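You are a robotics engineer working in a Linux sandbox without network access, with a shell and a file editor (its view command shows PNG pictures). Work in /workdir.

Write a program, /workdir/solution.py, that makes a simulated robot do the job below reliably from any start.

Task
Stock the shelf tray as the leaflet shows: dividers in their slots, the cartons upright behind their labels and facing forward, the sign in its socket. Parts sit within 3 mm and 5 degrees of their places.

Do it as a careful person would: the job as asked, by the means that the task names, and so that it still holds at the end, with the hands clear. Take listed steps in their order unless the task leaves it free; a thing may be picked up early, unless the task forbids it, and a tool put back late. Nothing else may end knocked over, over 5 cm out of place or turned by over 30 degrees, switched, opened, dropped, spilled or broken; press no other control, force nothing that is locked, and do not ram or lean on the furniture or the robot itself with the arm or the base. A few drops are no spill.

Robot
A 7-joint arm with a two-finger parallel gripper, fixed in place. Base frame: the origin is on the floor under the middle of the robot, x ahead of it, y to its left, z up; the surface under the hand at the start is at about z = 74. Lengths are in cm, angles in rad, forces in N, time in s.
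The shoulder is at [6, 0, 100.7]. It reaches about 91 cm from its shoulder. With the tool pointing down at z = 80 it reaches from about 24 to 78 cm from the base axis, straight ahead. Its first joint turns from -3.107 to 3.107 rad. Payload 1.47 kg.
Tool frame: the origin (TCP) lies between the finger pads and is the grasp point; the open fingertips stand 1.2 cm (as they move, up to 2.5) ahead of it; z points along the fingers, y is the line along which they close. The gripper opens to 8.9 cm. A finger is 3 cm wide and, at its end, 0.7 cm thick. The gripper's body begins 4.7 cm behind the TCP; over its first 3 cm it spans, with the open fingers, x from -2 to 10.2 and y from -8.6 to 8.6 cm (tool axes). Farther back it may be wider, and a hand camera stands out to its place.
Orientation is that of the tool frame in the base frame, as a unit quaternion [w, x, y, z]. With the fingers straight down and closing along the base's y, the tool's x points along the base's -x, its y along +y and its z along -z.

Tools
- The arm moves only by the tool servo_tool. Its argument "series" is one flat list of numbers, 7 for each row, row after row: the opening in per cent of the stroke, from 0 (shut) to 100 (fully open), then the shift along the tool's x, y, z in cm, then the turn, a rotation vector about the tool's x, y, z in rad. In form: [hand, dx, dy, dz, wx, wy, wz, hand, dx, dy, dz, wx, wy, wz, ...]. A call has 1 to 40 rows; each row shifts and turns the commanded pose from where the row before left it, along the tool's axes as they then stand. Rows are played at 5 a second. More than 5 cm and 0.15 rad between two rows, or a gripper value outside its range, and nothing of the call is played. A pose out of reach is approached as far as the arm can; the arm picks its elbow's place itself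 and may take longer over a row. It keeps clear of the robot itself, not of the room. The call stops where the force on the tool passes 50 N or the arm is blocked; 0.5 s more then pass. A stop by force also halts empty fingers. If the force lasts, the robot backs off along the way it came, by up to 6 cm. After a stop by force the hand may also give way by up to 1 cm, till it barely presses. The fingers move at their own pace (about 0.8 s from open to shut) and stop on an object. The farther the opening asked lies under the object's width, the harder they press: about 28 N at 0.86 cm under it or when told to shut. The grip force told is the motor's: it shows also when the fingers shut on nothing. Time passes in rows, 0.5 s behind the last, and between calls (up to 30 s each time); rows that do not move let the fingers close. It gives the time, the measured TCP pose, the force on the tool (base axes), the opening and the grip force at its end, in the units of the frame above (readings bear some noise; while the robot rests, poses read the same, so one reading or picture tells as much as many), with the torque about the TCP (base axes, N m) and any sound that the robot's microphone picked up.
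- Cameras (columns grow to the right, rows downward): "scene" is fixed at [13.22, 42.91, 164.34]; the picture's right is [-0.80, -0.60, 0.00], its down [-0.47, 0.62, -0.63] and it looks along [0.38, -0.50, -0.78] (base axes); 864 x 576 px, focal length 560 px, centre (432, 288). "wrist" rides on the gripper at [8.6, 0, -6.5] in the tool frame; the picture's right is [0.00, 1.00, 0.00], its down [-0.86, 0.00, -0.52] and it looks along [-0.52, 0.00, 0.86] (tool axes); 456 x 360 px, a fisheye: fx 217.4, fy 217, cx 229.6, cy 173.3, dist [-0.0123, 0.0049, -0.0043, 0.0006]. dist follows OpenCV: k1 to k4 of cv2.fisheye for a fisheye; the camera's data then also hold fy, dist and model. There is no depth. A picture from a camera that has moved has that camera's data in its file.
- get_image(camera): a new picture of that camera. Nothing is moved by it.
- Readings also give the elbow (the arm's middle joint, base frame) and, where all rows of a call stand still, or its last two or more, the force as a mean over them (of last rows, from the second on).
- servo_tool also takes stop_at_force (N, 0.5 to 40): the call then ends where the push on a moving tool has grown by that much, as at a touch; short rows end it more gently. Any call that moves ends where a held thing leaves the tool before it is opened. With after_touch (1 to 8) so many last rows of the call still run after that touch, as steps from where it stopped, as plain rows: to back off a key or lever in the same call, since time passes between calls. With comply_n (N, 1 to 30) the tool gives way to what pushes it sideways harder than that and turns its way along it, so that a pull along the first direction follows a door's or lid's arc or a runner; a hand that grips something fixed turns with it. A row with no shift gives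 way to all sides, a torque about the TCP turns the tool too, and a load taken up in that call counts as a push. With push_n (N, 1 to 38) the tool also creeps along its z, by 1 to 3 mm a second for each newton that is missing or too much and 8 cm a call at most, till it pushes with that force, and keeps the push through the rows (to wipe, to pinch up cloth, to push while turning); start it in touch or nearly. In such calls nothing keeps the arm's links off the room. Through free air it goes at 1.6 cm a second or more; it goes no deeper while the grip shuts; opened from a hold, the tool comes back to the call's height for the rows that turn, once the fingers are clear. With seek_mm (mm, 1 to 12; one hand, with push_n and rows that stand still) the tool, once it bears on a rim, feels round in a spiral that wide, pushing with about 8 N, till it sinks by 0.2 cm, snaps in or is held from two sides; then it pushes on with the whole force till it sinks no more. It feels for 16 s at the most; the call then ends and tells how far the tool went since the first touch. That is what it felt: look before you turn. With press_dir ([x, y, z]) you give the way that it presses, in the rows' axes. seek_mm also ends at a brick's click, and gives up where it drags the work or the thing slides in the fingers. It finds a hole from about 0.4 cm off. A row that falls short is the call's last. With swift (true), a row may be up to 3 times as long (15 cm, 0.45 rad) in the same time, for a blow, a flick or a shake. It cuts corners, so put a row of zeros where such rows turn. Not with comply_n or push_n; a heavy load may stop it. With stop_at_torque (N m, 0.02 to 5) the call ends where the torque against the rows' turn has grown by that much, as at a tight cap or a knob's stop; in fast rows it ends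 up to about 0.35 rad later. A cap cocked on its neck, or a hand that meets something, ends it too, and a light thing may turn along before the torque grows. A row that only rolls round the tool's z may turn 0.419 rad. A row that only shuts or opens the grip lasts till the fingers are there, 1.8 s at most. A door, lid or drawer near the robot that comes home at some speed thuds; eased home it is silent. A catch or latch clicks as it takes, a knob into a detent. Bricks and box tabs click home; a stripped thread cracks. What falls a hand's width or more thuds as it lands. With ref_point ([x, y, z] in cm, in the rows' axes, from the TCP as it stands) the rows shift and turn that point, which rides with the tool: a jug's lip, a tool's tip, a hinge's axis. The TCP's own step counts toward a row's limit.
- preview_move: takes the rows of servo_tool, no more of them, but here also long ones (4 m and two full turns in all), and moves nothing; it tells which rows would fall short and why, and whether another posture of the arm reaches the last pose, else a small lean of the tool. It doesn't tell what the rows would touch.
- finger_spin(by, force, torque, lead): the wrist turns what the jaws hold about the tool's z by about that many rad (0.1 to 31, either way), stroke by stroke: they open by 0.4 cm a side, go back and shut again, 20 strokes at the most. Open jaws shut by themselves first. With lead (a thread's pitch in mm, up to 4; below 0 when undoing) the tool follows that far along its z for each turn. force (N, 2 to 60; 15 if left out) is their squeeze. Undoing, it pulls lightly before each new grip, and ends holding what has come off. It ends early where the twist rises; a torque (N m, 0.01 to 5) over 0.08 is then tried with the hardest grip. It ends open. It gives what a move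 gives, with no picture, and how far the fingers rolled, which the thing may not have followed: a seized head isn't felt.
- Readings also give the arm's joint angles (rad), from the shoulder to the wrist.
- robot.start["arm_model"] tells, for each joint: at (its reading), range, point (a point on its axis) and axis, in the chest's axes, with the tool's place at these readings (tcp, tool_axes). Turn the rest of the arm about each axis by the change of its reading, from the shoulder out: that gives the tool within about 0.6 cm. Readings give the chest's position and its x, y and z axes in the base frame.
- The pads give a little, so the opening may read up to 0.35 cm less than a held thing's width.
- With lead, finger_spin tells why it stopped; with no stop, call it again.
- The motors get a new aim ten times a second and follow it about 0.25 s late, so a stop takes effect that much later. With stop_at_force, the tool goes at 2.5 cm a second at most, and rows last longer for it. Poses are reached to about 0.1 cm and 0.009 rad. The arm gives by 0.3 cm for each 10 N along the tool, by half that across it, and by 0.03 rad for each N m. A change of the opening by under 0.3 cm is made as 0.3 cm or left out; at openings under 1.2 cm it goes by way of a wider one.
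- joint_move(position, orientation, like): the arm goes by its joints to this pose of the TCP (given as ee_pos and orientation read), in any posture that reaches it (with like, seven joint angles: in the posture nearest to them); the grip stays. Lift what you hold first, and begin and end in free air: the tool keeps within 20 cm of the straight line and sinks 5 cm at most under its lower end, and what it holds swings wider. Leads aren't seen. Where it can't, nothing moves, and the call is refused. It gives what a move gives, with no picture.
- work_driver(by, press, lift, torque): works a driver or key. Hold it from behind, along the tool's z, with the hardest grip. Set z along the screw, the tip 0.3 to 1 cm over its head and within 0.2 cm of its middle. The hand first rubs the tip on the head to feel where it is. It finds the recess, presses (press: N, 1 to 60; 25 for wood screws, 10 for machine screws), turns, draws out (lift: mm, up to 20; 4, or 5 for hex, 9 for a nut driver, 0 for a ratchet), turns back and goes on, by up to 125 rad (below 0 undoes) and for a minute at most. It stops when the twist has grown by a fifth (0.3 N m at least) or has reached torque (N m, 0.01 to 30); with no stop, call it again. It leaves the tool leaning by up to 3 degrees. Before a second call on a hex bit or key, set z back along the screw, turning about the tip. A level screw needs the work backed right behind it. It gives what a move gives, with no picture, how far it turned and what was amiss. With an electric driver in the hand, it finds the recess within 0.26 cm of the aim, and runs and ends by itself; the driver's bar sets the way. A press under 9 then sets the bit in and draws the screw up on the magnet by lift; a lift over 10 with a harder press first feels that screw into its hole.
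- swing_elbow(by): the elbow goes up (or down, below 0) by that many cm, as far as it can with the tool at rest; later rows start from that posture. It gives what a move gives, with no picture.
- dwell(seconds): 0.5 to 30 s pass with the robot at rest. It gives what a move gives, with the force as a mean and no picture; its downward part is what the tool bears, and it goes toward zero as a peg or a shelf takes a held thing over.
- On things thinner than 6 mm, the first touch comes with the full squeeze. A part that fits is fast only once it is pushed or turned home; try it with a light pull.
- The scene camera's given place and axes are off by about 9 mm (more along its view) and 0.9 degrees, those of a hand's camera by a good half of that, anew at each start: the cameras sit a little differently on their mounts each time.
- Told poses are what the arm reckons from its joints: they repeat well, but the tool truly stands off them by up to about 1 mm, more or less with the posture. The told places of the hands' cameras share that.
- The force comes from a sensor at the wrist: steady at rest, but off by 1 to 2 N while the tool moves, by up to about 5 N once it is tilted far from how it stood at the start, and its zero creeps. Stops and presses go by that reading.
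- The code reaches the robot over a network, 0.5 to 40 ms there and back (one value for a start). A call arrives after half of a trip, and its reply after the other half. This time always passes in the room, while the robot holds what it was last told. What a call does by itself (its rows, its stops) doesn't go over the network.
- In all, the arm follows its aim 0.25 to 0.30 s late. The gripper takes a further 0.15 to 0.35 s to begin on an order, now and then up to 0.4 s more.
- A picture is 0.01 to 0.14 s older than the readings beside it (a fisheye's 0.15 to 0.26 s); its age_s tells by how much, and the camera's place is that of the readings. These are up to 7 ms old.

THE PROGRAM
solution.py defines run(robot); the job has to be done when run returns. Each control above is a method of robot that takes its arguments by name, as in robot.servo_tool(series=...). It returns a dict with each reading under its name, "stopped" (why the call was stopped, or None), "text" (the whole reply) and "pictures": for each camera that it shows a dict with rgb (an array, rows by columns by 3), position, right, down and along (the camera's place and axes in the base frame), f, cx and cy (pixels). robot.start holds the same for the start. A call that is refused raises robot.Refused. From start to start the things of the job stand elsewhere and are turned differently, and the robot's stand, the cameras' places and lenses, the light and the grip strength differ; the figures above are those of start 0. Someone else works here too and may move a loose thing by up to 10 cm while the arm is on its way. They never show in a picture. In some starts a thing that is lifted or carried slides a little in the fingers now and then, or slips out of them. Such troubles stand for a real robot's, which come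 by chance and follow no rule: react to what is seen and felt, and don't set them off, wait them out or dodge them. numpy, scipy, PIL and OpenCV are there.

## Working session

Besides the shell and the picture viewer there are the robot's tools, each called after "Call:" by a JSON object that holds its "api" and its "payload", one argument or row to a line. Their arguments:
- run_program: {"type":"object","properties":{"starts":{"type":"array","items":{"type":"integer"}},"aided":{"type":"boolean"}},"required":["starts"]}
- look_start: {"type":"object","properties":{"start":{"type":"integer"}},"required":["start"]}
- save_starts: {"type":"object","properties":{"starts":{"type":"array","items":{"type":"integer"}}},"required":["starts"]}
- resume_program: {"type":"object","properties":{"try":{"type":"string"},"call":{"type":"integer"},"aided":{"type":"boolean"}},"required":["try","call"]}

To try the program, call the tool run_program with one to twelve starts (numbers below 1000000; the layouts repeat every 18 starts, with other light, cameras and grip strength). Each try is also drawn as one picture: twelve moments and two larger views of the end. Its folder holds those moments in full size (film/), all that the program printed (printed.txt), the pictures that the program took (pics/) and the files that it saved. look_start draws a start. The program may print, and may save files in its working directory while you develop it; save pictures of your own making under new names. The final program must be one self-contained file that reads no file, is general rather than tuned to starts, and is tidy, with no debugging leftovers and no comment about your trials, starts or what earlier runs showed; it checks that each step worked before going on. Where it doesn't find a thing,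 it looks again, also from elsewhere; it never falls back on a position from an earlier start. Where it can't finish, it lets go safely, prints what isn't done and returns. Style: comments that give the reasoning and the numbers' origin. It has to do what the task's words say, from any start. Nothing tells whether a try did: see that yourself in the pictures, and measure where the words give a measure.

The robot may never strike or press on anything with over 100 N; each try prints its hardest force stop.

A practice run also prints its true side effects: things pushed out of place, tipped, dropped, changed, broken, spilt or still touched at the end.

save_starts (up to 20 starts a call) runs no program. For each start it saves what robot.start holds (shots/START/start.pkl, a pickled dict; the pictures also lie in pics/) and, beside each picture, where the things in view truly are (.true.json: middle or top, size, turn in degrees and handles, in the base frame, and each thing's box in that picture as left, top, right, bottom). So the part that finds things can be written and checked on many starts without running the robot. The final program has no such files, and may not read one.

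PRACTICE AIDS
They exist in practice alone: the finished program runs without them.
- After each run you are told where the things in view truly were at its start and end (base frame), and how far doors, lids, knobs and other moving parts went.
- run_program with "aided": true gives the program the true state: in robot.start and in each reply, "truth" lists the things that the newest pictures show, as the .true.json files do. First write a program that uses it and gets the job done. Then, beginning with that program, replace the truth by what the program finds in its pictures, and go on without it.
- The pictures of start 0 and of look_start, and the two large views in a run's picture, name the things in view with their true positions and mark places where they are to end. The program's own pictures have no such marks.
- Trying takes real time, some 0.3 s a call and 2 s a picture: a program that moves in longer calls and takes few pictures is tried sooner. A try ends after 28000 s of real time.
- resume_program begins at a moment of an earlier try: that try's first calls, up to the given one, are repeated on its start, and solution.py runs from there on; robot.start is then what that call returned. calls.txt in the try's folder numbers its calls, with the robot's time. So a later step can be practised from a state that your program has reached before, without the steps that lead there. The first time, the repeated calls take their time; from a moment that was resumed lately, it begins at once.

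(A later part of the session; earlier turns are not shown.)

View /workdir/pics/a.png

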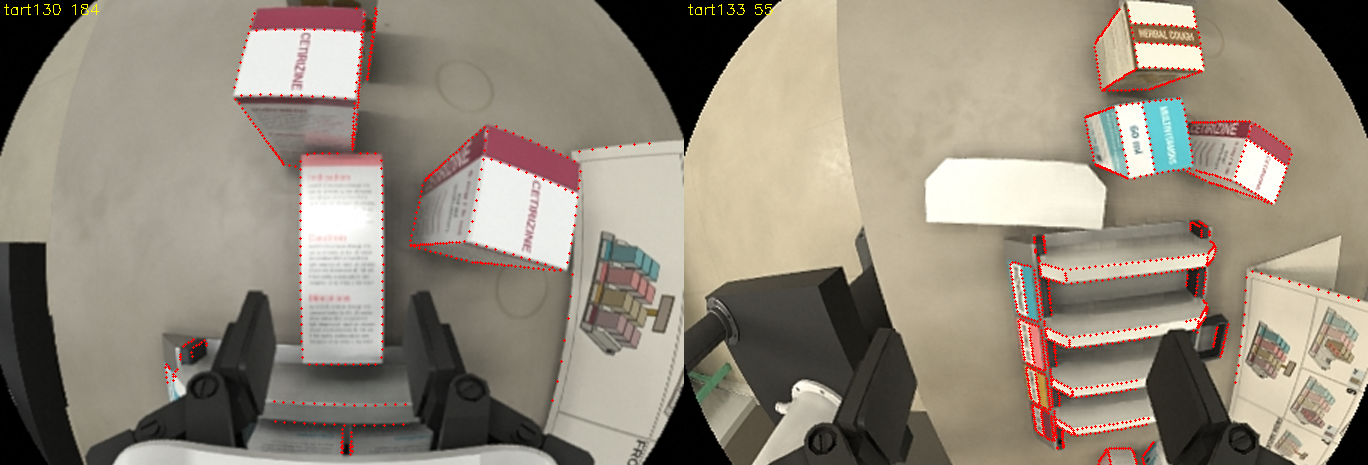

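```bash
cd /workdir; wc -l src/*.py; cat src/f_plan.py
```

```text
  184 src/a_geometry.py
  273 src/b_models.py
  357 src/c_vision.py
  217 src/d_arm.py
  225 src/e_scene.py
  191 src/f_plan.py
  244 src/g_job.py
 1691 total
# ---------------------------------------------------------------- planning

# In the thing's frame, T is the tool and `lever` leads from the pinch to the thing's middle.
# Backed off by `standoff`, the hand is well clear of the thing.
Grasp = namedtuple("Grasp", "T width lever standoff cost")
Move = namedtuple("Move", "cost thing grasp opening goal")
SLACKS = (1.1, 0.75, 0.5, 0.35, 0.22)  # room to leave beside each pad; two rows of cartons are only 1.75 apart
STEEPEST = 62 * DEG                    # lets a lying thing be turned upright in one grip


@functools.lru_cache(None)
def grasps(kind):
    """All ways to take a thing, with the pads 1.4 cm past the point of the pinch."""
    found = []
    for (frame, width, cost), yaw, tilt in itertools.product(kind.pinches, (0, np.pi), range(-180, 180, 12)):
        T = frame @ hand_pose(0, 0, 0, yaw, tilt * DEG) @ pose(z=1.4 - fingertip(width))
        hand = hand_boxes(width + 2 * SLACKS[-1])
        gaps = np.array([gap(carry_boxes(backed(T, d), hand), kind.boxes) for d in range(11)])
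        if gaps.min() > 0.2 and gaps[-1] > 2.4:
            found.append(Grasp(T, width, (kind.middle - frame)[:3, 3], max(6, (gaps > 2.4).argmax()), cost))
    return found


def room(T, opening, obstacles):
    """The hand's least clearance round T: empty, it comes and goes along its fingers; loaded, plumb."""
    poses = [raised(backed(T, d), h) for d in (0, 4, 8) for h in (0, 3, 6, 10)]
    return gap(swept(hand_boxes(opening), poses), obstacles, 1.0)


def widest(T, width, obstacles):
    """The opening that leaves the fingers as much room outside as inside, and that room."""
    slack, outside = max(((s, room(T, width + 2 * s, obstacles)) for s in SLACKS), key=min)
    return width + 2 * slack, min(slack, outside)


class Planner:
    """Chooses how to take a thing and where to put it, so that the hand touches nothing else."""

    def __init__(self, scene):
        self.scene, self.arm = scene, scene.arm
        self.failed = []  # tool poses of grasps that led to trouble; others are tried first

    def strain(self, T, grasp, obstacles):
        """A cost for the arm's postures at T, backed off from it and over it; endless if out of reach."""
        cost = 0.0
        for P in (T, backed(T, grasp.standoff + 1), raised(T, 14)):
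            angles = self.arm.posture(P, obstacles)
            if angles is None:
                return np.inf
            cost += 2 * max(0, 0.4 - angles[5])  # a straight wrist has to whirl round to lean sideways
        return cost

    def picks(self, thing, without):
        """The numbers of the grasps for which the hand has room; none while something lies on the thing."""
        obstacles = join(self.scene.boxes(thing, *without), GROUND)
        if gap(swept(thing.boxes, [pose(z=h) for h in (2, 5, 9)]), boxes_of(self.scene.parts, thing, *without)) < -0.5:
            return []
        return [number for number, grasp in enumerate(grasps(thing.kind)) if lean(thing.T @ grasp.T) < STEEPEST
                and room(thing.T @ grasp.T, grasp.width + 2 * SLACKS[-1], obstacles) > 0.17]

    def best_move(self, thing, goals, without=(), picks=None):
        """The best way to bring a thing to one of the goals, or None. Parts in `without` count as gone."""
        obstacles = join(self.scene.boxes(thing, *without), GROUND)
        loose = boxes_of(self.scene.parts, thing, *without)
        goals = [G for G in goals if gap(carry_boxes(G, thing.kind.boxes), loose) > -0.05]
        ways = grasps(thing.kind)

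        def awkward(T, grasp):
            """Leaning costs, and so does a weight that hangs to the side of the pinch."""
            leaning = lean(T @ grasp.T)
            return 2 * leaning ** 2 + 0.25 * np.linalg.norm(T[:2, :3] @ grasp.lever) if leaning < STEEPEST else np.inf

        @functools.lru_cache(None)
        def picking(number):
            grasp = ways[number]
            pick = thing.T @ grasp.T
            opening, spare = widest(pick, grasp.width, obstacles)
            failures = sum(shift < 3 and turn < 0.5 for shift, turn in (apart(pick, T) for T in self.failed))
            return 3 * (1 - spare) + 2 * failures + self.strain(pick, grasp, obstacles), opening

        best = Move(np.inf, thing, None, None, None)
        options = [(ways[number].cost + awkward(thing.T, ways[number]) + awkward(goal, ways[number]), number, goal)
                   for number in picks or self.picks(thing, without) for goal in goals]
        for cost, number, goal in sorted(options, key=lambda option: option[0]):
            if cost >= best.cost:
                break
            grasp, (pick_cost, opening) = ways[number], picking(number)
            put = goal @ grasp.T
            spare = room(put, grasp.width + 2 * SLACKS[-1], obstacles) if cost + pick_cost < best.cost else -1
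            if spare > 0.05:
                # The camera sees best from the far side, and the wrist is then far from its limit.
                cost += pick_cost + 2 * max(0, 0.6 - spare) + 6 * max(0, 0.3 - spare) + 0.2 * (1 - np.cos(hand_yaw(put)))
                cost += self.strain(put, grasp, obstacles) if cost < best.cost else 0
                if cost < best.cost:
                    best = Move(cost, thing, grasp, opening, goal)
        return best if best.grasp else None

    def free_spots(self, near, obstacles):
        """Roomy spots within easy reach. The table is known to span all places where things have stood."""
        (x0, y0), (x1, y1) = np.min(self.scene.feet, 0) + 5, np.max(self.scene.feet, 0) - 4
        spots = level_grid(x0, x1, y0, y1, TABLE, 2.5).reshape(-1, 3)
        post, ranked = box(0, 0.1, 0, 0.1, 0, 15), []
        for spot in (pose(*s) for s in spots):
            clear = gap(carry_boxes(spot, post), obstacles, 9)
            if clear > 4.5 and 32 < self.arm.joints.bearing(spot)[1] < 62:
                ranked.append((0.04 * np.linalg.norm(spot[:2, 3] - near) - clear, spot))
        chosen = []
        for _, spot in sorted(ranked, key=lambda r: r[0]):
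            if all(apart(spot, other)[0] > 6 for other in chosen):
                chosen.append(spot)
        return chosen[:8]

    def parkings(self, thing, stands, without=()):
        """Spot by spot, the poses in which a thing may be left."""
        unknown = [box(x - 8, x + 8, y - 8, y + 8, TABLE, TABLE + 11) for x, y in self.scene.last_seen[-1:]]
        obstacles = join(self.scene.boxes(thing, *without), *unknown)  # a missing part may be anywhere there
        for stand, spot in itertools.product(stands, self.free_spots(thing.xy, obstacles)):
            goals = [spot @ pose(yaw=turn * DEG) @ stand for turn in sorted(range(-180, 180, 30), key=abs)]
            yield [G for G in goals if gap(carry_boxes(G, thing.kind.boxes), obstacles) > 1.5]

    def park(self, thing, wanted, without=(), stand=0):
        """A move to a free spot, such that `wanted` holds of the thing standing there."""
        picks = self.picks(thing, without)
        for goals in self.parkings(thing, [thing.kind.stands[stand]], without) if picks else []:
            while move := self.best_move(thing, goals, without, picks):
                if wanted(Thing(thing.kind, move.goal)):
                    return move
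                goals = [G for G in goals if G is not move.goal]
        return None

    def set_up(self, thing, without=(), stands=None):
        """A move toward having a fallen thing upright: at once, or by way of its other stands."""
        for stand in range(stands or len(thing.kind.stands)):
            def wanted(parked, stand=stand):
                return stand == 0 or self.set_up(parked, [thing, *without], stand)

            if move := self.park(thing, wanted, without, stand):
                return move
        return None

    def fits(self, hold, goal):
        """Can the held thing be set down at the goal as it sits in the fingers?"""
        T, obstacles = goal @ inv(hold.T), join(self.scene.boxes(hold.thing), GROUND)
        return (lean(T) < STEEPEST and room(T, hold.grasp.width + 2 * SLACKS[-1], obstacles) > 0
                and self.strain(T, hold.grasp, obstacles) < np.inf)

    def refuge(self, hold, first):
        """Where to set down a held thing that can't be brought to its goal, or None."""
        goals = itertools.chain(first, *self.parkings(hold.thing, hold.thing.kind.stands))
        return next((G for G in goals if self.fits(hold, G)), None)

    def toward(self, things, goals, without=()):
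        """Bring one of the things to a goal, or else to a free spot where it can be taken anew."""
        moves = [m for m in (self.best_move(t, goals, without) for t in things if t.upright) if m]
        if moves:
            return min(moves, key=lambda m: m.cost)
        for thing in things:
            def wanted(parked, thing=thing):
                return self.best_move(parked, goals, [thing, *without])

            if move := self.park(thing, wanted, without) if thing.upright else self.set_up(thing, without):
                return move
        return None

    def clearing(self, possible, zone, keep, gone=()):
        """The parts round a zone that must be taken away, in this order, to make something possible.

        Gives None if that does not help. Parts that sit in their places are spared where they can be.
        """
        if possible(gone):
            return []
        distances = {t: gap(t.boxes, zone, 9) for t in self.scene.parts if t not in (*keep, *gone)}
        blockers, order = [t for t in distances if distances[t] < 9], []
        if not possible([*gone, *blockers]):
            return None
        for spared in sorted(blockers, key=lambda t: (t.home is None, -distances[t])):
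            if possible([*gone, *(t for t in blockers if t is not spared)]):
                blockers.remove(spared)
        for blocker in sorted(blockers, key=lambda t: -corners(t.boxes)[..., 2].max()):
            if blocker not in order:
                first = self.clearing(functools.partial(self.picks, blocker), blocker.boxes,
                                      [*keep, blocker], [*gone, *order])
                if first is None:
                    return None
                order += [*first, blocker]
        return order

    def aside(self, thing, zone):
        """A move that takes a thing out of the way of work in a zone."""
        far = thing.upright and self.park(thing, lambda parked: gap(parked.boxes, zone, 9) >= 9)
        return far or self.set_up(thing)
```

```bash
cd /workdir; cat src/g_job.py; cat src/b_models.py
```

```text
# --------------------------------------------------------------------- job

Hold = namedtuple("Hold", "thing grasp T origin")  # T: the thing in the tool frame; origin: where it stood


class Job:
    def __init__(self, robot):
        self.arm = Arm(robot)
        self.scene = Scene(self.arm)
        self.planner = Planner(self.scene)
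        self.hold = None

    def goals(self, kind):
        return [self.scene.tray.T @ P for P in places(kind)]

    def review(self, thing, within):
        """Note whether a thing sits in one of its places; the task allows 3 mm and 5 degrees."""
        thing.home = None
        for number, goal in enumerate(self.goals(thing.kind)):
            for G in alike(thing.kind, goal):
                shift, turn = apart(thing.T, G)
                if shift < within and turn < 3.5 * DEG and thing.faced:
                    thing.home = number
        return thing.home is not None

    def open_places(self, kind):
        taken = {t.home for t in self.scene.parts if t.kind is kind}
        return [n for n in range(kind.count) if n not in taken]

    def is_holding(self):
        """The pads give by up to 0.35 cm; without the thing they close by 0.9, or shut."""
        hold = self.hold
        if hold:
            hold.thing.T = self.arm.tool @ hold.T
            if abs(self.arm.opening - hold.grasp.width) > min(0.45, 0.75 * hold.grasp.width):
                self.scene.lose(hold.thing)
                self.hold = None
        return self.hold is not None

    def take(self, move):
        """Look at the thing from just over it, go in, and grip; False if it needs a new plan."""
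        arm, scene, thing, grasp = self.arm, self.scene, move.thing, move.grasp
        planned = thing.T
        arm.grip(move.opening)
        arm.travel(backed(thing.T @ grasp.T, grasp.standoff), scene.boxes())
        view = scene.look()
        if not scene.confirm(thing, [view]):
            raise Trouble(f"the {thing.kind.name} is not where it was")
        scene.check_round(view, thing.xy, thing)
        shift, turn = apart(planned, thing.T)
        if shift > 0.4 or turn > 4 * DEG:
            return False
        pick, thing.home = thing.T @ grasp.T, None
        arm.steer(backed(pick, grasp.standoff - 2), min(0.15, (move.opening - grasp.width) / 6))
        if arm.feel(pick) > 0.3:
            arm.back_off(grasp.standoff)
            raise Trouble(f"the fingers met something on their way to the {thing.kind.name}")
        arm.grip(grasp.width - 0.9)  # from 0.86 under the width on they press with full force
        # The pads centre it and turn it square to themselves.
        held = screw(unscrew(inv(arm.tool) @ pick) * (1, 0, 1, 0, 1, 0)) @ inv(grasp.T)
        self.hold = Hold(thing, grasp, held, thing.T)
        if not self.is_holding():
            arm.grip(move.opening)
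            arm.back_off(grasp.standoff)
            raise Trouble(f"the {thing.kind.name} is not between the fingers")
        return True

    def lower(self, goal):
        """Let the held thing down until it stands; where a rim catches it, move it off the rim."""
        arm, hold, kind = self.arm, self.hold, self.hold.thing.kind
        foot, target = hold.T[:3, 3], goal @ inv(hold.T)
        rim = 1.8 if kind is SIGN else 2.6  # of the socket and of the slots, over the tray's floor

        def height():
            return arm.tool[2, 3] - target[2, 3]

        arm.steer(raised(target, height()), 0.1, foot)
        free = arm.wrench
        # The joints' play shows anew after a long way, so the aim is set again just before it counts.
        if not arm.feel(raised(target, 0.8 if kind in CARTONS else rim + 0.8)):
            arm.steer(raised(target, height()), 0.05, foot)
            arm.feel(raised(target, -0.5))
        for _ in range(9):
            if not self.is_holding():
                raise Trouble(f"the {kind.name} slipped out")
            if height() < 0.3:
                return
            force, torque = arm.press(free)
            if force[2] < BEARS:  # a chamfer has led it in; the arm gives about 0.02 cm per N
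                target = pose(*(arm.tool[:2, 3] - target[:2, 3] + 0.02 * force[:2])) @ target
            elif height() < rim - 0.45 or not self.scene.in_tray(goal[:2, 3]) or self.stands_at(goal):
                return  # it had slid down in the fingers, and so it met the floor early
            else:
                target = pose(*0.15 * self.way_off(force, torque)) @ target
                arm.follow([raised(arm.aim, 1)] * 2)
                arm.steer(raised(target, height()), 0.05, foot)
            arm.feel(raised(target, -0.5))
        raise Trouble(f"the {kind.name} does not go down to its place")

    def stands_at(self, goal):
        """Does the held thing look more like standing at the goal than like hanging where it should?"""
        thing, view = self.hold.thing, self.scene.look()
        fits = [fit_edges(thing.kind, on_table(Thing(thing.kind, T)), 3, [view], self.scene.boxes(thing))
                for T in (goal, thing.T)]
        (seen, standing), (_, hanging) = fits
        return standing > max(0.62, hanging + 0.1) and apart(seen, goal)[0] < 0.5

    def way_off(self, force, torque):
        """The level direction that takes the held thing off what pushes it so.

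        A chamfer pushes the right way by itself; of a flat rim, the torque tells on which side it is.
        """
        foot = self.arm.tool[:3, :3] @ self.hold.T[:3, 3]
        side = np.cross((0, 0, 1), torque - np.cross(foot, force)) / (self.hold.thing.kind.size[0] / 2)
        way = (force - side)[:2]
        return way / (np.linalg.norm(way) + 1e-9)

    def put(self, goal):
        """Carry the held thing over the goal, set it down and look how it stands."""
        arm, scene, hold = self.arm, self.scene, self.hold
        thing = hold.thing
        obstacles = join(scene.boxes(thing), GROUND)
        # On the way it may slide down in the fingers by a centimetre or two.
        hover = next(raised(goal, h) for h in np.arange(5.0, 40)
                     if gap(carry_boxes(raised(goal, h), thing.kind.boxes), obstacles) >= 2.5)
        arm.travel(hover @ inv(hold.T), obstacles, carry_boxes(hold.T, thing.kind.boxes), 2.4)
        view = scene.look()
        if not self.is_holding():
            raise Trouble(f"the {thing.kind.name} slipped out")
        scene.check_round(view, goal[:2, 3], thing)
        if scene.in_tray(goal[:2, 3]) and scene.has_moved(scene.tray, view, 150, 0.5):
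            raise Trouble("the tray is not where it was")
        self.lower(goal)
        slid = apart(arm.tool @ hold.T, goal)[0] > 0.4
        thing.T = goal
        self.let_go()
        # From straight above, a divider that is askew in its slot looks much like a seated one.
        views = [scene.look()]
        if slid or not scene.confirm(thing, views) or not self.review(thing, 0.2):
            if not scene.confirm(thing, views + scene.round_about(thing.xy)):
                raise Trouble(f"the {thing.kind.name} does not stand where it was put")
            self.review(thing, 0.23)

    def let_go(self):
        hold, self.hold = self.hold, None
        opening, _ = widest(self.arm.tool, hold.grasp.width, self.scene.boxes(hold.thing))
        self.arm.grip(max(opening, 1.6))  # under 1.2 the fingers would open wider first
        self.arm.back_off(hold.grasp.standoff + 1)

    def free_hand(self):
        """After a trouble, set down what is still held: where it came from, or on a free spot."""
        for attempt in range(3):
            if self.is_holding():
                back = attempt == 0 and not self.scene.in_tray(self.hold.origin[:2, 3])
                goal = self.planner.refuge(self.hold, [self.hold.origin] * back)
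                try:
                    if goal is not None:
                        self.put(goal)
                except Trouble as trouble:
                    print(trouble)
        if self.is_holding():  # at least it is not dropped
            self.arm.feel(raised(self.arm.aim, TABLE - self.arm.aim[2, 3]))
            if self.is_holding():
                self.let_go()

    def carry_out(self, plan):
        """Make the move that `plan` gives; it is asked again if a closer look changes things."""
        for _ in range(6):
            move = plan()
            if move is None:
                break
            thing, pick, taken = move.thing, move.thing.T @ move.grasp.T, False
            if not thing.faced and self.scene.in_tray(move.goal[:2, 3]):
                self.scene.find_front(thing)
                continue
            try:
                if taken := self.take(move):
                    return self.put(move.goal)
            except Trouble:
                slipped = taken and not self.is_holding() and thing not in self.scene.parts
                if not slipped:  # a slip is not the plan's fault
                    self.planner.failed.append(pick)
                raise
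        raise Trouble("a planned move could not be made")

    def step(self, kind):
        """Make the next move toward having this kind of part in its places. What has fallen comes first."""
        planner, numbers = self.planner, self.open_places(kind)
        loose = [t for t in self.scene.parts if t.home is None]
        things = [t for t in loose if t.kind is kind]
        if kind in CARTONS and len(numbers) > 1:
            numbers = [n for n in numbers if n < 2]
        goals = [A for n in numbers for A in alike(kind, self.goals(kind)[n])]
        wishes = [(functools.partial(planner.set_up, t), [t], t.boxes) for t in loose if not t.upright]
        if things:
            zone = join(boxes_of(things), swept(kind.boxes, goals))
            wishes.append((functools.partial(planner.toward, things, goals), things, zone))
        for plan, keep, zone in wishes:
            blockers = planner.clearing(plan, zone, keep)
            if blockers is not None:
                for blocker in blockers:
                    self.carry_out(functools.partial(planner.aside, blocker, zone))
                return self.carry_out(plan)
        raise Trouble(f"no way was found to place a {kind.name}" if things else f"a {kind.name} was not found")

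    def do(self):
        """Work in the leaflet's order. After any trouble, and at the end, the table is looked over.

        A kind of part is given up after five troubles with no good move between them.
        """
        troubles, known, checked = dict.fromkeys(PARTS, 0), False, False
        for _ in range(100):  # 18 moves if all goes well
            kind = next((k for k in PARTS if self.open_places(k) and troubles[k] < 5), None)
            try:
                if not known or not (kind or checked):
                    self.scene.survey()
                    known = checked = True
                    for thing in self.scene.parts:
                        self.review(thing, 0.27)
                elif kind:
                    checked = False
                    self.step(kind)
                    troubles[kind] = 0
                else:
                    return
            except (Trouble, self.arm.robot.Refused) as trouble:
                print(trouble)
                known = False
                troubles[kind or SIGN] += 1
                self.free_hand()
                if sum(troubles.values()) > 15:
                    return


def run(robot):
    job = Job(robot)
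    try:
        job.do()
        job.arm.follow(job.arm.joints.over(job.arm.aim, HIGH))
    except (Trouble, robot.Refused) as trouble:
        print(trouble)
    for kind in PARTS:
        if job.open_places(kind):
            print(f"Not done: {len(job.open_places(kind))} x {kind.name} not in place.")
# ------------------------------------------------------------------ models
# Sizes were measured by fitting edges in close pictures. In a thing's own frame
# z is up from its underside, x points to its back and y to the customer's left.

# Paints as RGB ratios to the table's colour, which takes out light and colour cast.
WHITE, CREAM, HONEY = (1.55, 1.62, 1.78), (1.6, 1.66, 1.68), (1.5, 1.35, 0.8)
TEAL, PINK, MAROON = (0.65, 1.35, 1.62), (1.6, 1.1, 1.25), (1.0, 0.5, 0.68)
BROWN, YELLOW, DARK = (0.9, 0.78, 0.68), (1.4, 1.25, 0.45), (0.4, 0.45, 0.52)


def outline(*points):
    return [(points[i - 1], points[i]) for i in range(len(points))]


def box_edges(boxes):
    return [(c[i], c[j]) for c in corners(boxes)
            for i in range(8) for j in range(i) if i ^ j in (1, 2, 4)]


def shades(ratio):
    """Brightness, red-green and yellow-blue; hue counts double, as glare spares it."""
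    mix = np.array([[1 / 3, 2, 0], [1 / 3, -2, 1.5], [1 / 3, 0, -1.5]], np.float32)
    return ratio @ mix


def tints(ratio):
    """Hue against that of white card; it is the same in light and in shade."""
    tones, white = shades(ratio), shades(np.array(WHITE))
    return tones[..., 1:] / np.maximum(tones[..., :1], 0.1) - white[1:] / white[0]


class Paint:
    """What an upright thing shows from above; it looks the same again after `turn`.

    `patches` lists rectangles (x0, x1, y0, y1, colour) in the level plane at `height`.
    """

    def __init__(self, height, patches, turn=2 * np.pi):
        self.height, self.patches, self.turn = height, patches, turn
        spans = np.array([p[:4] for p in patches])
        self.radius = np.hypot(abs(spans[:, :2]).max(), abs(spans[:, 2:]).max()) + 1

    def template(self, x, y):
        """Colour and weight at these points. A rim of table counts half."""
        colour = np.ones(x.shape + (3,), np.float32)
        weight = np.zeros(x.shape, np.float32)
        for grow, share in ((0.8, 0.5), (0.0, 1.0)):
            for x0, x1, y0, y1, paint in self.patches:
                within = (x > x0 - grow) & (x < x1 + grow) & (y > y0 - grow) & (y < y1 + grow)
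                weight[within] = share
                if not grow:
                    colour[within] = paint
        return colour, weight


class Kind:
    """The model of one kind of thing.

    pinches: where to take it, as (frame between the pads, closing along its y;
        the thing's width there; a cost for how much worse than the best place it is).
    spines: its long edges, by which it is found when it has fallen over.
    tumbles: the turns that give its other ways to stand or lie. They make up `stands`,
        its poses over a spot of the table, with the upright one first.
    """

    def __init__(self, name, count, boxes, edges, paint=None, pinches=(), spines=(), tumbles=()):
        self.name, self.count, self.boxes, self.paint = name, count, boxes, paint
        self.pinches, self.spines = pinches, np.array(spines, float)
        self.size = np.ptp(corners(boxes).reshape(-1, 3), axis=0)
        self.middle = pose(z=self.size[2] / 2)
        turned = [T @ inv(self.middle) for T in (pose(), *tumbles)]
        self.stands = [raised(T, -lowest(carry_boxes(T, boxes))) for T in turned]
        points, ways = [], []
        for a, b in np.array(edges, float):
            length = np.linalg.norm(b - a)
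            n = int(np.clip(length / 0.4, 4, 24))
            margin = min(0.15, length / 4)  # corners are rounded off by blur
            along = margin + (np.arange(n) + 0.5) / n * (length - 2 * margin)
            points += [a + (b - a) * s / length for s in along]
            ways += [(b - a) / length] * n
        self.points, self.ways = np.array(points), np.array(ways)


class Carton(Kind):
    """A square box with print on its faces.

    `lid` is the coloured part of the lid (x0, x1, y0, y1) in half widths. `front` lists
    the patches on the front: y0, y1 in half widths, z0, z1 in heights, and the colour.
    """

    def __init__(self, name, width, height, card, colour, lid, front):
        w = width / 2
        boxes = box(-w, w, -w, w, 0, height)
        x0, x1, y0, y1 = w * np.array(lid)
        field = outline((x0, y0, height), (x0, y1, height), (x1, y1, height), (x1, y0, height))
        borders = [(a, b) for a, b in field if abs(np.add(a, b)[:2]).max() < 1.9 * w]
        # Shallower pinches fit between full rows. Those off the axis are for when it lies,
        # the outermost for when it lies against something.
        spots = [(0, 1.7, 0), (0, 1, 1), (0, 0.1, 2.5)]
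        spots += [(s * x, depth, cost) for s in (-1, 1) for x, depth, cost in ((0.8, 4, 1), (w - 0.1, height / 2, 3))]
        pinches = [(pose(z=height - depth, yaw=yaw) @ pose(x), width, cost)
                   for yaw in (0, np.pi / 2) for x, depth, cost in spots]
        r = w - 0.04  # the edges are bevelled and show that much inside the faces
        super().__init__(name, 3, boxes, box_edges(box(-r, r, -r, r, 0, height)) + borders,
                         Paint(height, [(-w, w, -w, w, card), (x0, x1, y0, y1, colour)]), pinches,
                         [((w, w, 0), (w, w, height)), ((w, -w, 0), (w, w, 0))],
                         [pose(pitch=np.pi / 2) @ pose(yaw=k * np.pi / 2) for k in range(4)])
        across, up = np.linspace(-0.8, 0.8, 8) * w, np.linspace(0.33, height - 0.33, 20)
        faces = [(pose(yaw=k * np.pi / 2), [(-w, y, z) for y in across for z in up], (-1, 0, 0)) for k in range(4)]
        faces += [(pose(z=z), [(x, y, 0) for x in across for y in across], (0, 0, s)) for z, s in ((0, -1), (height, 1))]
        self.skin = np.concatenate([apply(T, points) for T, points, _ in faces])
        self.outward = np.concatenate([np.tile(T[:3, :3] @ way, (len(points), 1)) for T, points, way in faces])
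        patches = [(box(-w, w, -w, w, height - 0.65, height - 0.1), colour),  # a band runs round the top
                   (box(x0, x1, y0, y1, height, height), colour)]
        patches += [(box(-w, -w, a * w, b * w, c * height, d * height), ink) for a, b, c, d, ink in front]
        inks = np.tile(card, (len(self.skin), 1))
        for patch, ink in patches:
            inks[inside(self.skin, patch, 0.01)] = ink
        self.tints = tints(inks)


def divider_kind():
    """A plate of 16.4 x 1.2 x 6 with 2 cm cut off both upper corners."""
    cut = box(-1.414, 1.414, -0.6, 0.6, -1.414, 1.414)
    boxes = join(box(-8.2, 8.2, -0.6, 0.6, 0, 4), box(-6.2, 6.2, -0.6, 0.6, 0, 6),
                 *(carry_boxes(pose(x, 0, 4, pitch=np.pi / 4), cut) for x in (-6.2, 6.2)))
    shape = [(-8.2, 0), (8.2, 0), (8.2, 4), (6.2, 6), (-6.2, 6), (-8.2, 4)]
    edges = [((x, -0.6, z), (x, 0.6, z)) for x, z in shape]
    for y in (-0.6, 0.6):
        edges += outline(*((x, y, z) for x, z in shape))
    # The shallowest pinch stays over a carton that lies beside it.
    pinches = [(pose(x, 0, 6 - depth), 1.2, cost)
               for depth, cost in ((1.7, 0), (1.0, 0.6), (0.4, 2), (-0.35, 4)) for x in (0, -2.5, 2.5, -5, 5)]
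    # Lying flat it can only be taken edge to edge, with the fingertips just off the table,
    # and from there it can only be stood on one end.
    pinches += [(pose(0, y, 3, roll=np.pi / 2), 6.0, 0) for y in (-1.7, 1.7)]
    spines = [((-s * x, 0.6, z), (s * x, 0.6, z)) for x, z in ((8.2, 0), (6.2, 6)) for s in (-1, 1)]
    tumbles = [pose(pitch=s * np.pi / 2) for s in (-1, 1)] + [pose(roll=s * np.pi / 2) for s in (-1, 1)]
    return Kind("divider", 5, boxes, edges, Paint(6, [(-7.2, 7.2, -0.6, 0.6, WHITE)], np.pi),
                pinches, spines, tumbles)


def sign_kind():
    """Foot, post and plate; it is printed alike on both sides."""
    boxes = join(box(-1.8, 1.8, -2.4, 2.4, 0, 2), box(-0.4, 0.4, -0.8, 0.8, 2, 12.1),
                 box(-0.2, 0.2, -5, 5, 12.1, 16.5))
    pinches = [(pose(z=14.6, yaw=np.pi / 2), 0.4, 0), (pose(z=6.5, yaw=np.pi / 2), 0.8, 1.5)]
    pinches += [(pose(x, 0, 6.5), 1.6, 1.5 + abs(x)) for x in (-1.2, -0.6, 0, 0.6, 1.2)]  # for when it lies
    spines = [((0, -5, z), (0, 5, z)) for z in (12.1, 16.5)] + outline((0, 0, 2), (0, 0, 12.1))
    tumbles = [pose(pitch=s * 96.3 * DEG) for s in (-1, 1)] + [pose(roll=s * 77.9 * DEG) for s in (-1, 1)]
    return Kind("sign", 1, boxes, box_edges(boxes), Paint(16.5, [(-0.25, 0.25, -5, 5, YELLOW)], np.pi),
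                pinches, spines, tumbles)


FLOOR = 0.6                            # top of the tray's floor
SLOTS = (12.8, 6.4, 0.0, -6.4, -12.8)  # y of the five slots, each 1.28 wide
ROWS = (9.6, 3.2, -3.2, -9.6)          # y of the rows between them
SOCKET = 10.85                         # x of the socket's middle; it is 3.68 x 4.86


def tray_kind():
    boxes, edges, paint = [box(-8.3, 8.3, -14.6, 14.6, 0, FLOOR)], [], []
    cuts = [14.6, *(y + side for y in SLOTS for side in (0.64, -0.64)), -14.6]
    for s in (-1, 1):  # front and back wall, with the dark blocks that form the slots
        boxes.append(box(s * 8.32, s * 8.67, -14.6, 14.6, 0, 3.16))
        for y1, y0 in zip(cuts[::2], cuts[1::2]):
            boxes.append(box(s * 7.5, s * 8.32, y0, y1, FLOOR, 3.0))
            paint.append((s * 7.9 - 0.5, s * 7.9 + 0.5, y0, y1, DARK))
            edges += outline((s * 7.5, y0, FLOOR), (s * 7.5, y1, FLOOR),
                             (s * 7.5, y1, 3.0), (s * 7.5, y0, 3.0))
            edges += [((s * 8.32, y, FLOOR), (s * 8.32, y, 3.0)) for y in (y0, y1)]
            edges.append(((s * 8.32, y0 + 0.2, 3.16), (s * 8.32, y1 - 0.2, 3.16)))
    ramp = pose(-10.95, 0, 1.09, pitch=-42 * DEG)  # carries the labels, 3.09 high
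    boxes.append(carry_boxes(ramp, box(-0.3, 3.09, -14.6, 14.6, -0.7, 0)))
    for y, colour in zip(ROWS, (TEAL, PINK, YELLOW, MAROON)):
        label = [(0, y - 2.91, 0), (0, y + 2.91, 0), (3.09, y + 2.91, 0), (3.09, y - 2.91, 0)]
        edges += outline(*apply(ramp, label))
        edges.append(apply(ramp, [(1.45, y - 2.6, 0), (1.45, y + 2.6, 0)]))
        paint += [(-9.9, -8.7, y - 2.9, y + 2.9, colour), (-10.8, -9.9, y - 2.7, y + 2.7, WHITE)]
    x0, x1, y = SOCKET - 1.84, SOCKET + 1.84, 2.43
    boxes += [box(x0 - 0.3, x0, -y, y, 0, 2.2), box(x1, x1 + 0.3, -y, y, 0, 2.2),
              box(x0 - 0.3, x1 + 0.3, y, y + 0.3, 0, 2.2), box(x0 - 0.3, x1 + 0.3, -y, -y - 0.3, 0, 2.2)]
    for rim, z in ((0, FLOOR), (0.3, 2.38)):
        edges += outline((x0 - rim, -y - rim, z), (x1 + rim, -y - rim, z),
                         (x1 + rim, y + rim, z), (x0 - rim, y + rim, z))[:3 if rim else 4]
    return Kind("tray", 1, join(*boxes), edges, Paint(2.8, paint))


BOARD = pose(z=0.5, pitch=30 * DEG)  # the leaflet's face, 42 x 30, leans back from its foot


def leaflet_kind():
    """Only an obstacle: the board and the sheet that it stands on."""
    boxes = join(carry_boxes(BOARD, box(0, 0.5, -21, 21, 0, 30)), box(0.5, 19.5, -21, 21, 0, 0.5))
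    edges = outline(*apply(BOARD, [(0, -21, 0), (0, 21, 0), (0, 21, 30), (0, -21, 30)]))
    return Kind("leaflet", 1, boxes, edges)


TRAY, LEAFLET, DIVIDER, SIGN = tray_kind(), leaflet_kind(), divider_kind(), sign_kind()
CARTONS = (  # in the order of the labels and of the leaflet's steps
    Carton("multivitamin carton", 4.5, 11.0, WHITE, TEAL, (-0.23, 1, -1, 1),
           [(-1, 1, 0.64, 1, TEAL), (-1, 1, 0, 0.1, TEAL)]),
    Carton("ascorbic acid carton", 4.4, 11.4, WHITE, PINK, (-0.23, 1, -1, 1),
           [(-1, 1, 0.64, 1, PINK), (-1, 1, 0, 0.1, PINK)]),
    Carton("cough syrup carton", 4.7, 10.7, CREAM, BROWN, (-0.28, 0.28, -1, 1),
           [(-1, 1, 0.89, 1, BROWN), (-1, 1, 0.41, 0.82, HONEY)]),
    Carton("allergy syrup carton", 4.6, 10.7, WHITE, MAROON, (-1, 1, 0.39, 1),
           [(0.39, 1, 0, 1, MAROON)]))
PARTS = (DIVIDER, *CARTONS, SIGN)


def places(kind):
    """Where the leaflet wants the parts of a kind, in the tray's frame."""
    if kind is DIVIDER:
        return [pose(0, y, FLOOR) for y in SLOTS]
    if kind is SIGN:
        return [pose(SOCKET, 0, FLOOR)]
    # A row is 15 long and holds three; the widest cartons keep 0.22 off its ends. The ends
    # come first: they can be taken by any faces, the middle one only by its sides.
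    end = min(5.0, 7.5 - kind.size[0] / 2 - 0.22)
    return [pose(x, ROWS[CARTONS.index(kind)], FLOOR) for x in (end, -end, 0)]


def alike(kind, T):
    """The poses that look the same as T."""
    return [T] if kind in CARTONS else [T, T @ pose(yaw=np.pi)]


CAMERA, SIGHT = (8.6, 0, -6.5), (-0.52, 0, 0.86)  # the hand camera's place and view in the tool frame


def fingertip(opening):
    """How far the tips stand ahead of the TCP: they swing on 5.5 cm links."""
    return np.sqrt(5.5 ** 2 - (opening / 2 - 0.9) ** 2) - 3.0


def hand_boxes(opening, camera=True):
    """Fingers, linkage, body, wrist and camera in the tool frame."""
    tip, half = fingertip(opening), opening / 2
    steps = ((0, 0.7, 0.7), (0.7, 3.9, 1.2), (3.9, 5.0, 1.8), (5.0, 5.8, 2.5),
             (5.8, 6.8, 3.3), (6.8, 12, 4.3))  # (from, to) behind the tip, thickness
    boxes = [box(-1.5, 1.5, s * half, s * (half + thick), tip - far, tip - near)
             for near, far, thick in steps for s in (-1, 1)]
    boxes += [box(-2, 2, -5, 5, -7.7, -4.7), box(-3.5, 3.5, -5, 5, -11, -7.7),
              box(-5, 5, -5, 5, -25, -11)]
    if camera:
        boxes += [box(6.3, 10.2, -2, 2, -9.5, -4.7), box(2, 9, -1, 1, -14, -8)]
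    return join(*boxes)


class Thing:
    def __init__(self, kind, T):
        self.kind, self.T = kind, T
        self.faced = kind not in CARTONS  # whether its front has been told from its other sides
        self.home = None                  # its place in the tray, once it has been put there

    @property
    def boxes(self):
        return carry_boxes(self.T, self.kind.boxes)

    @property
    def xy(self):
        return (self.T @ self.kind.middle)[:2, 3]

    @property
    def upright(self):
        return self.T[2, 2] > np.cos(1 * DEG)


def boxes_of(things, *but):
    return join(*(t.boxes for t in things if t and t not in but))
```

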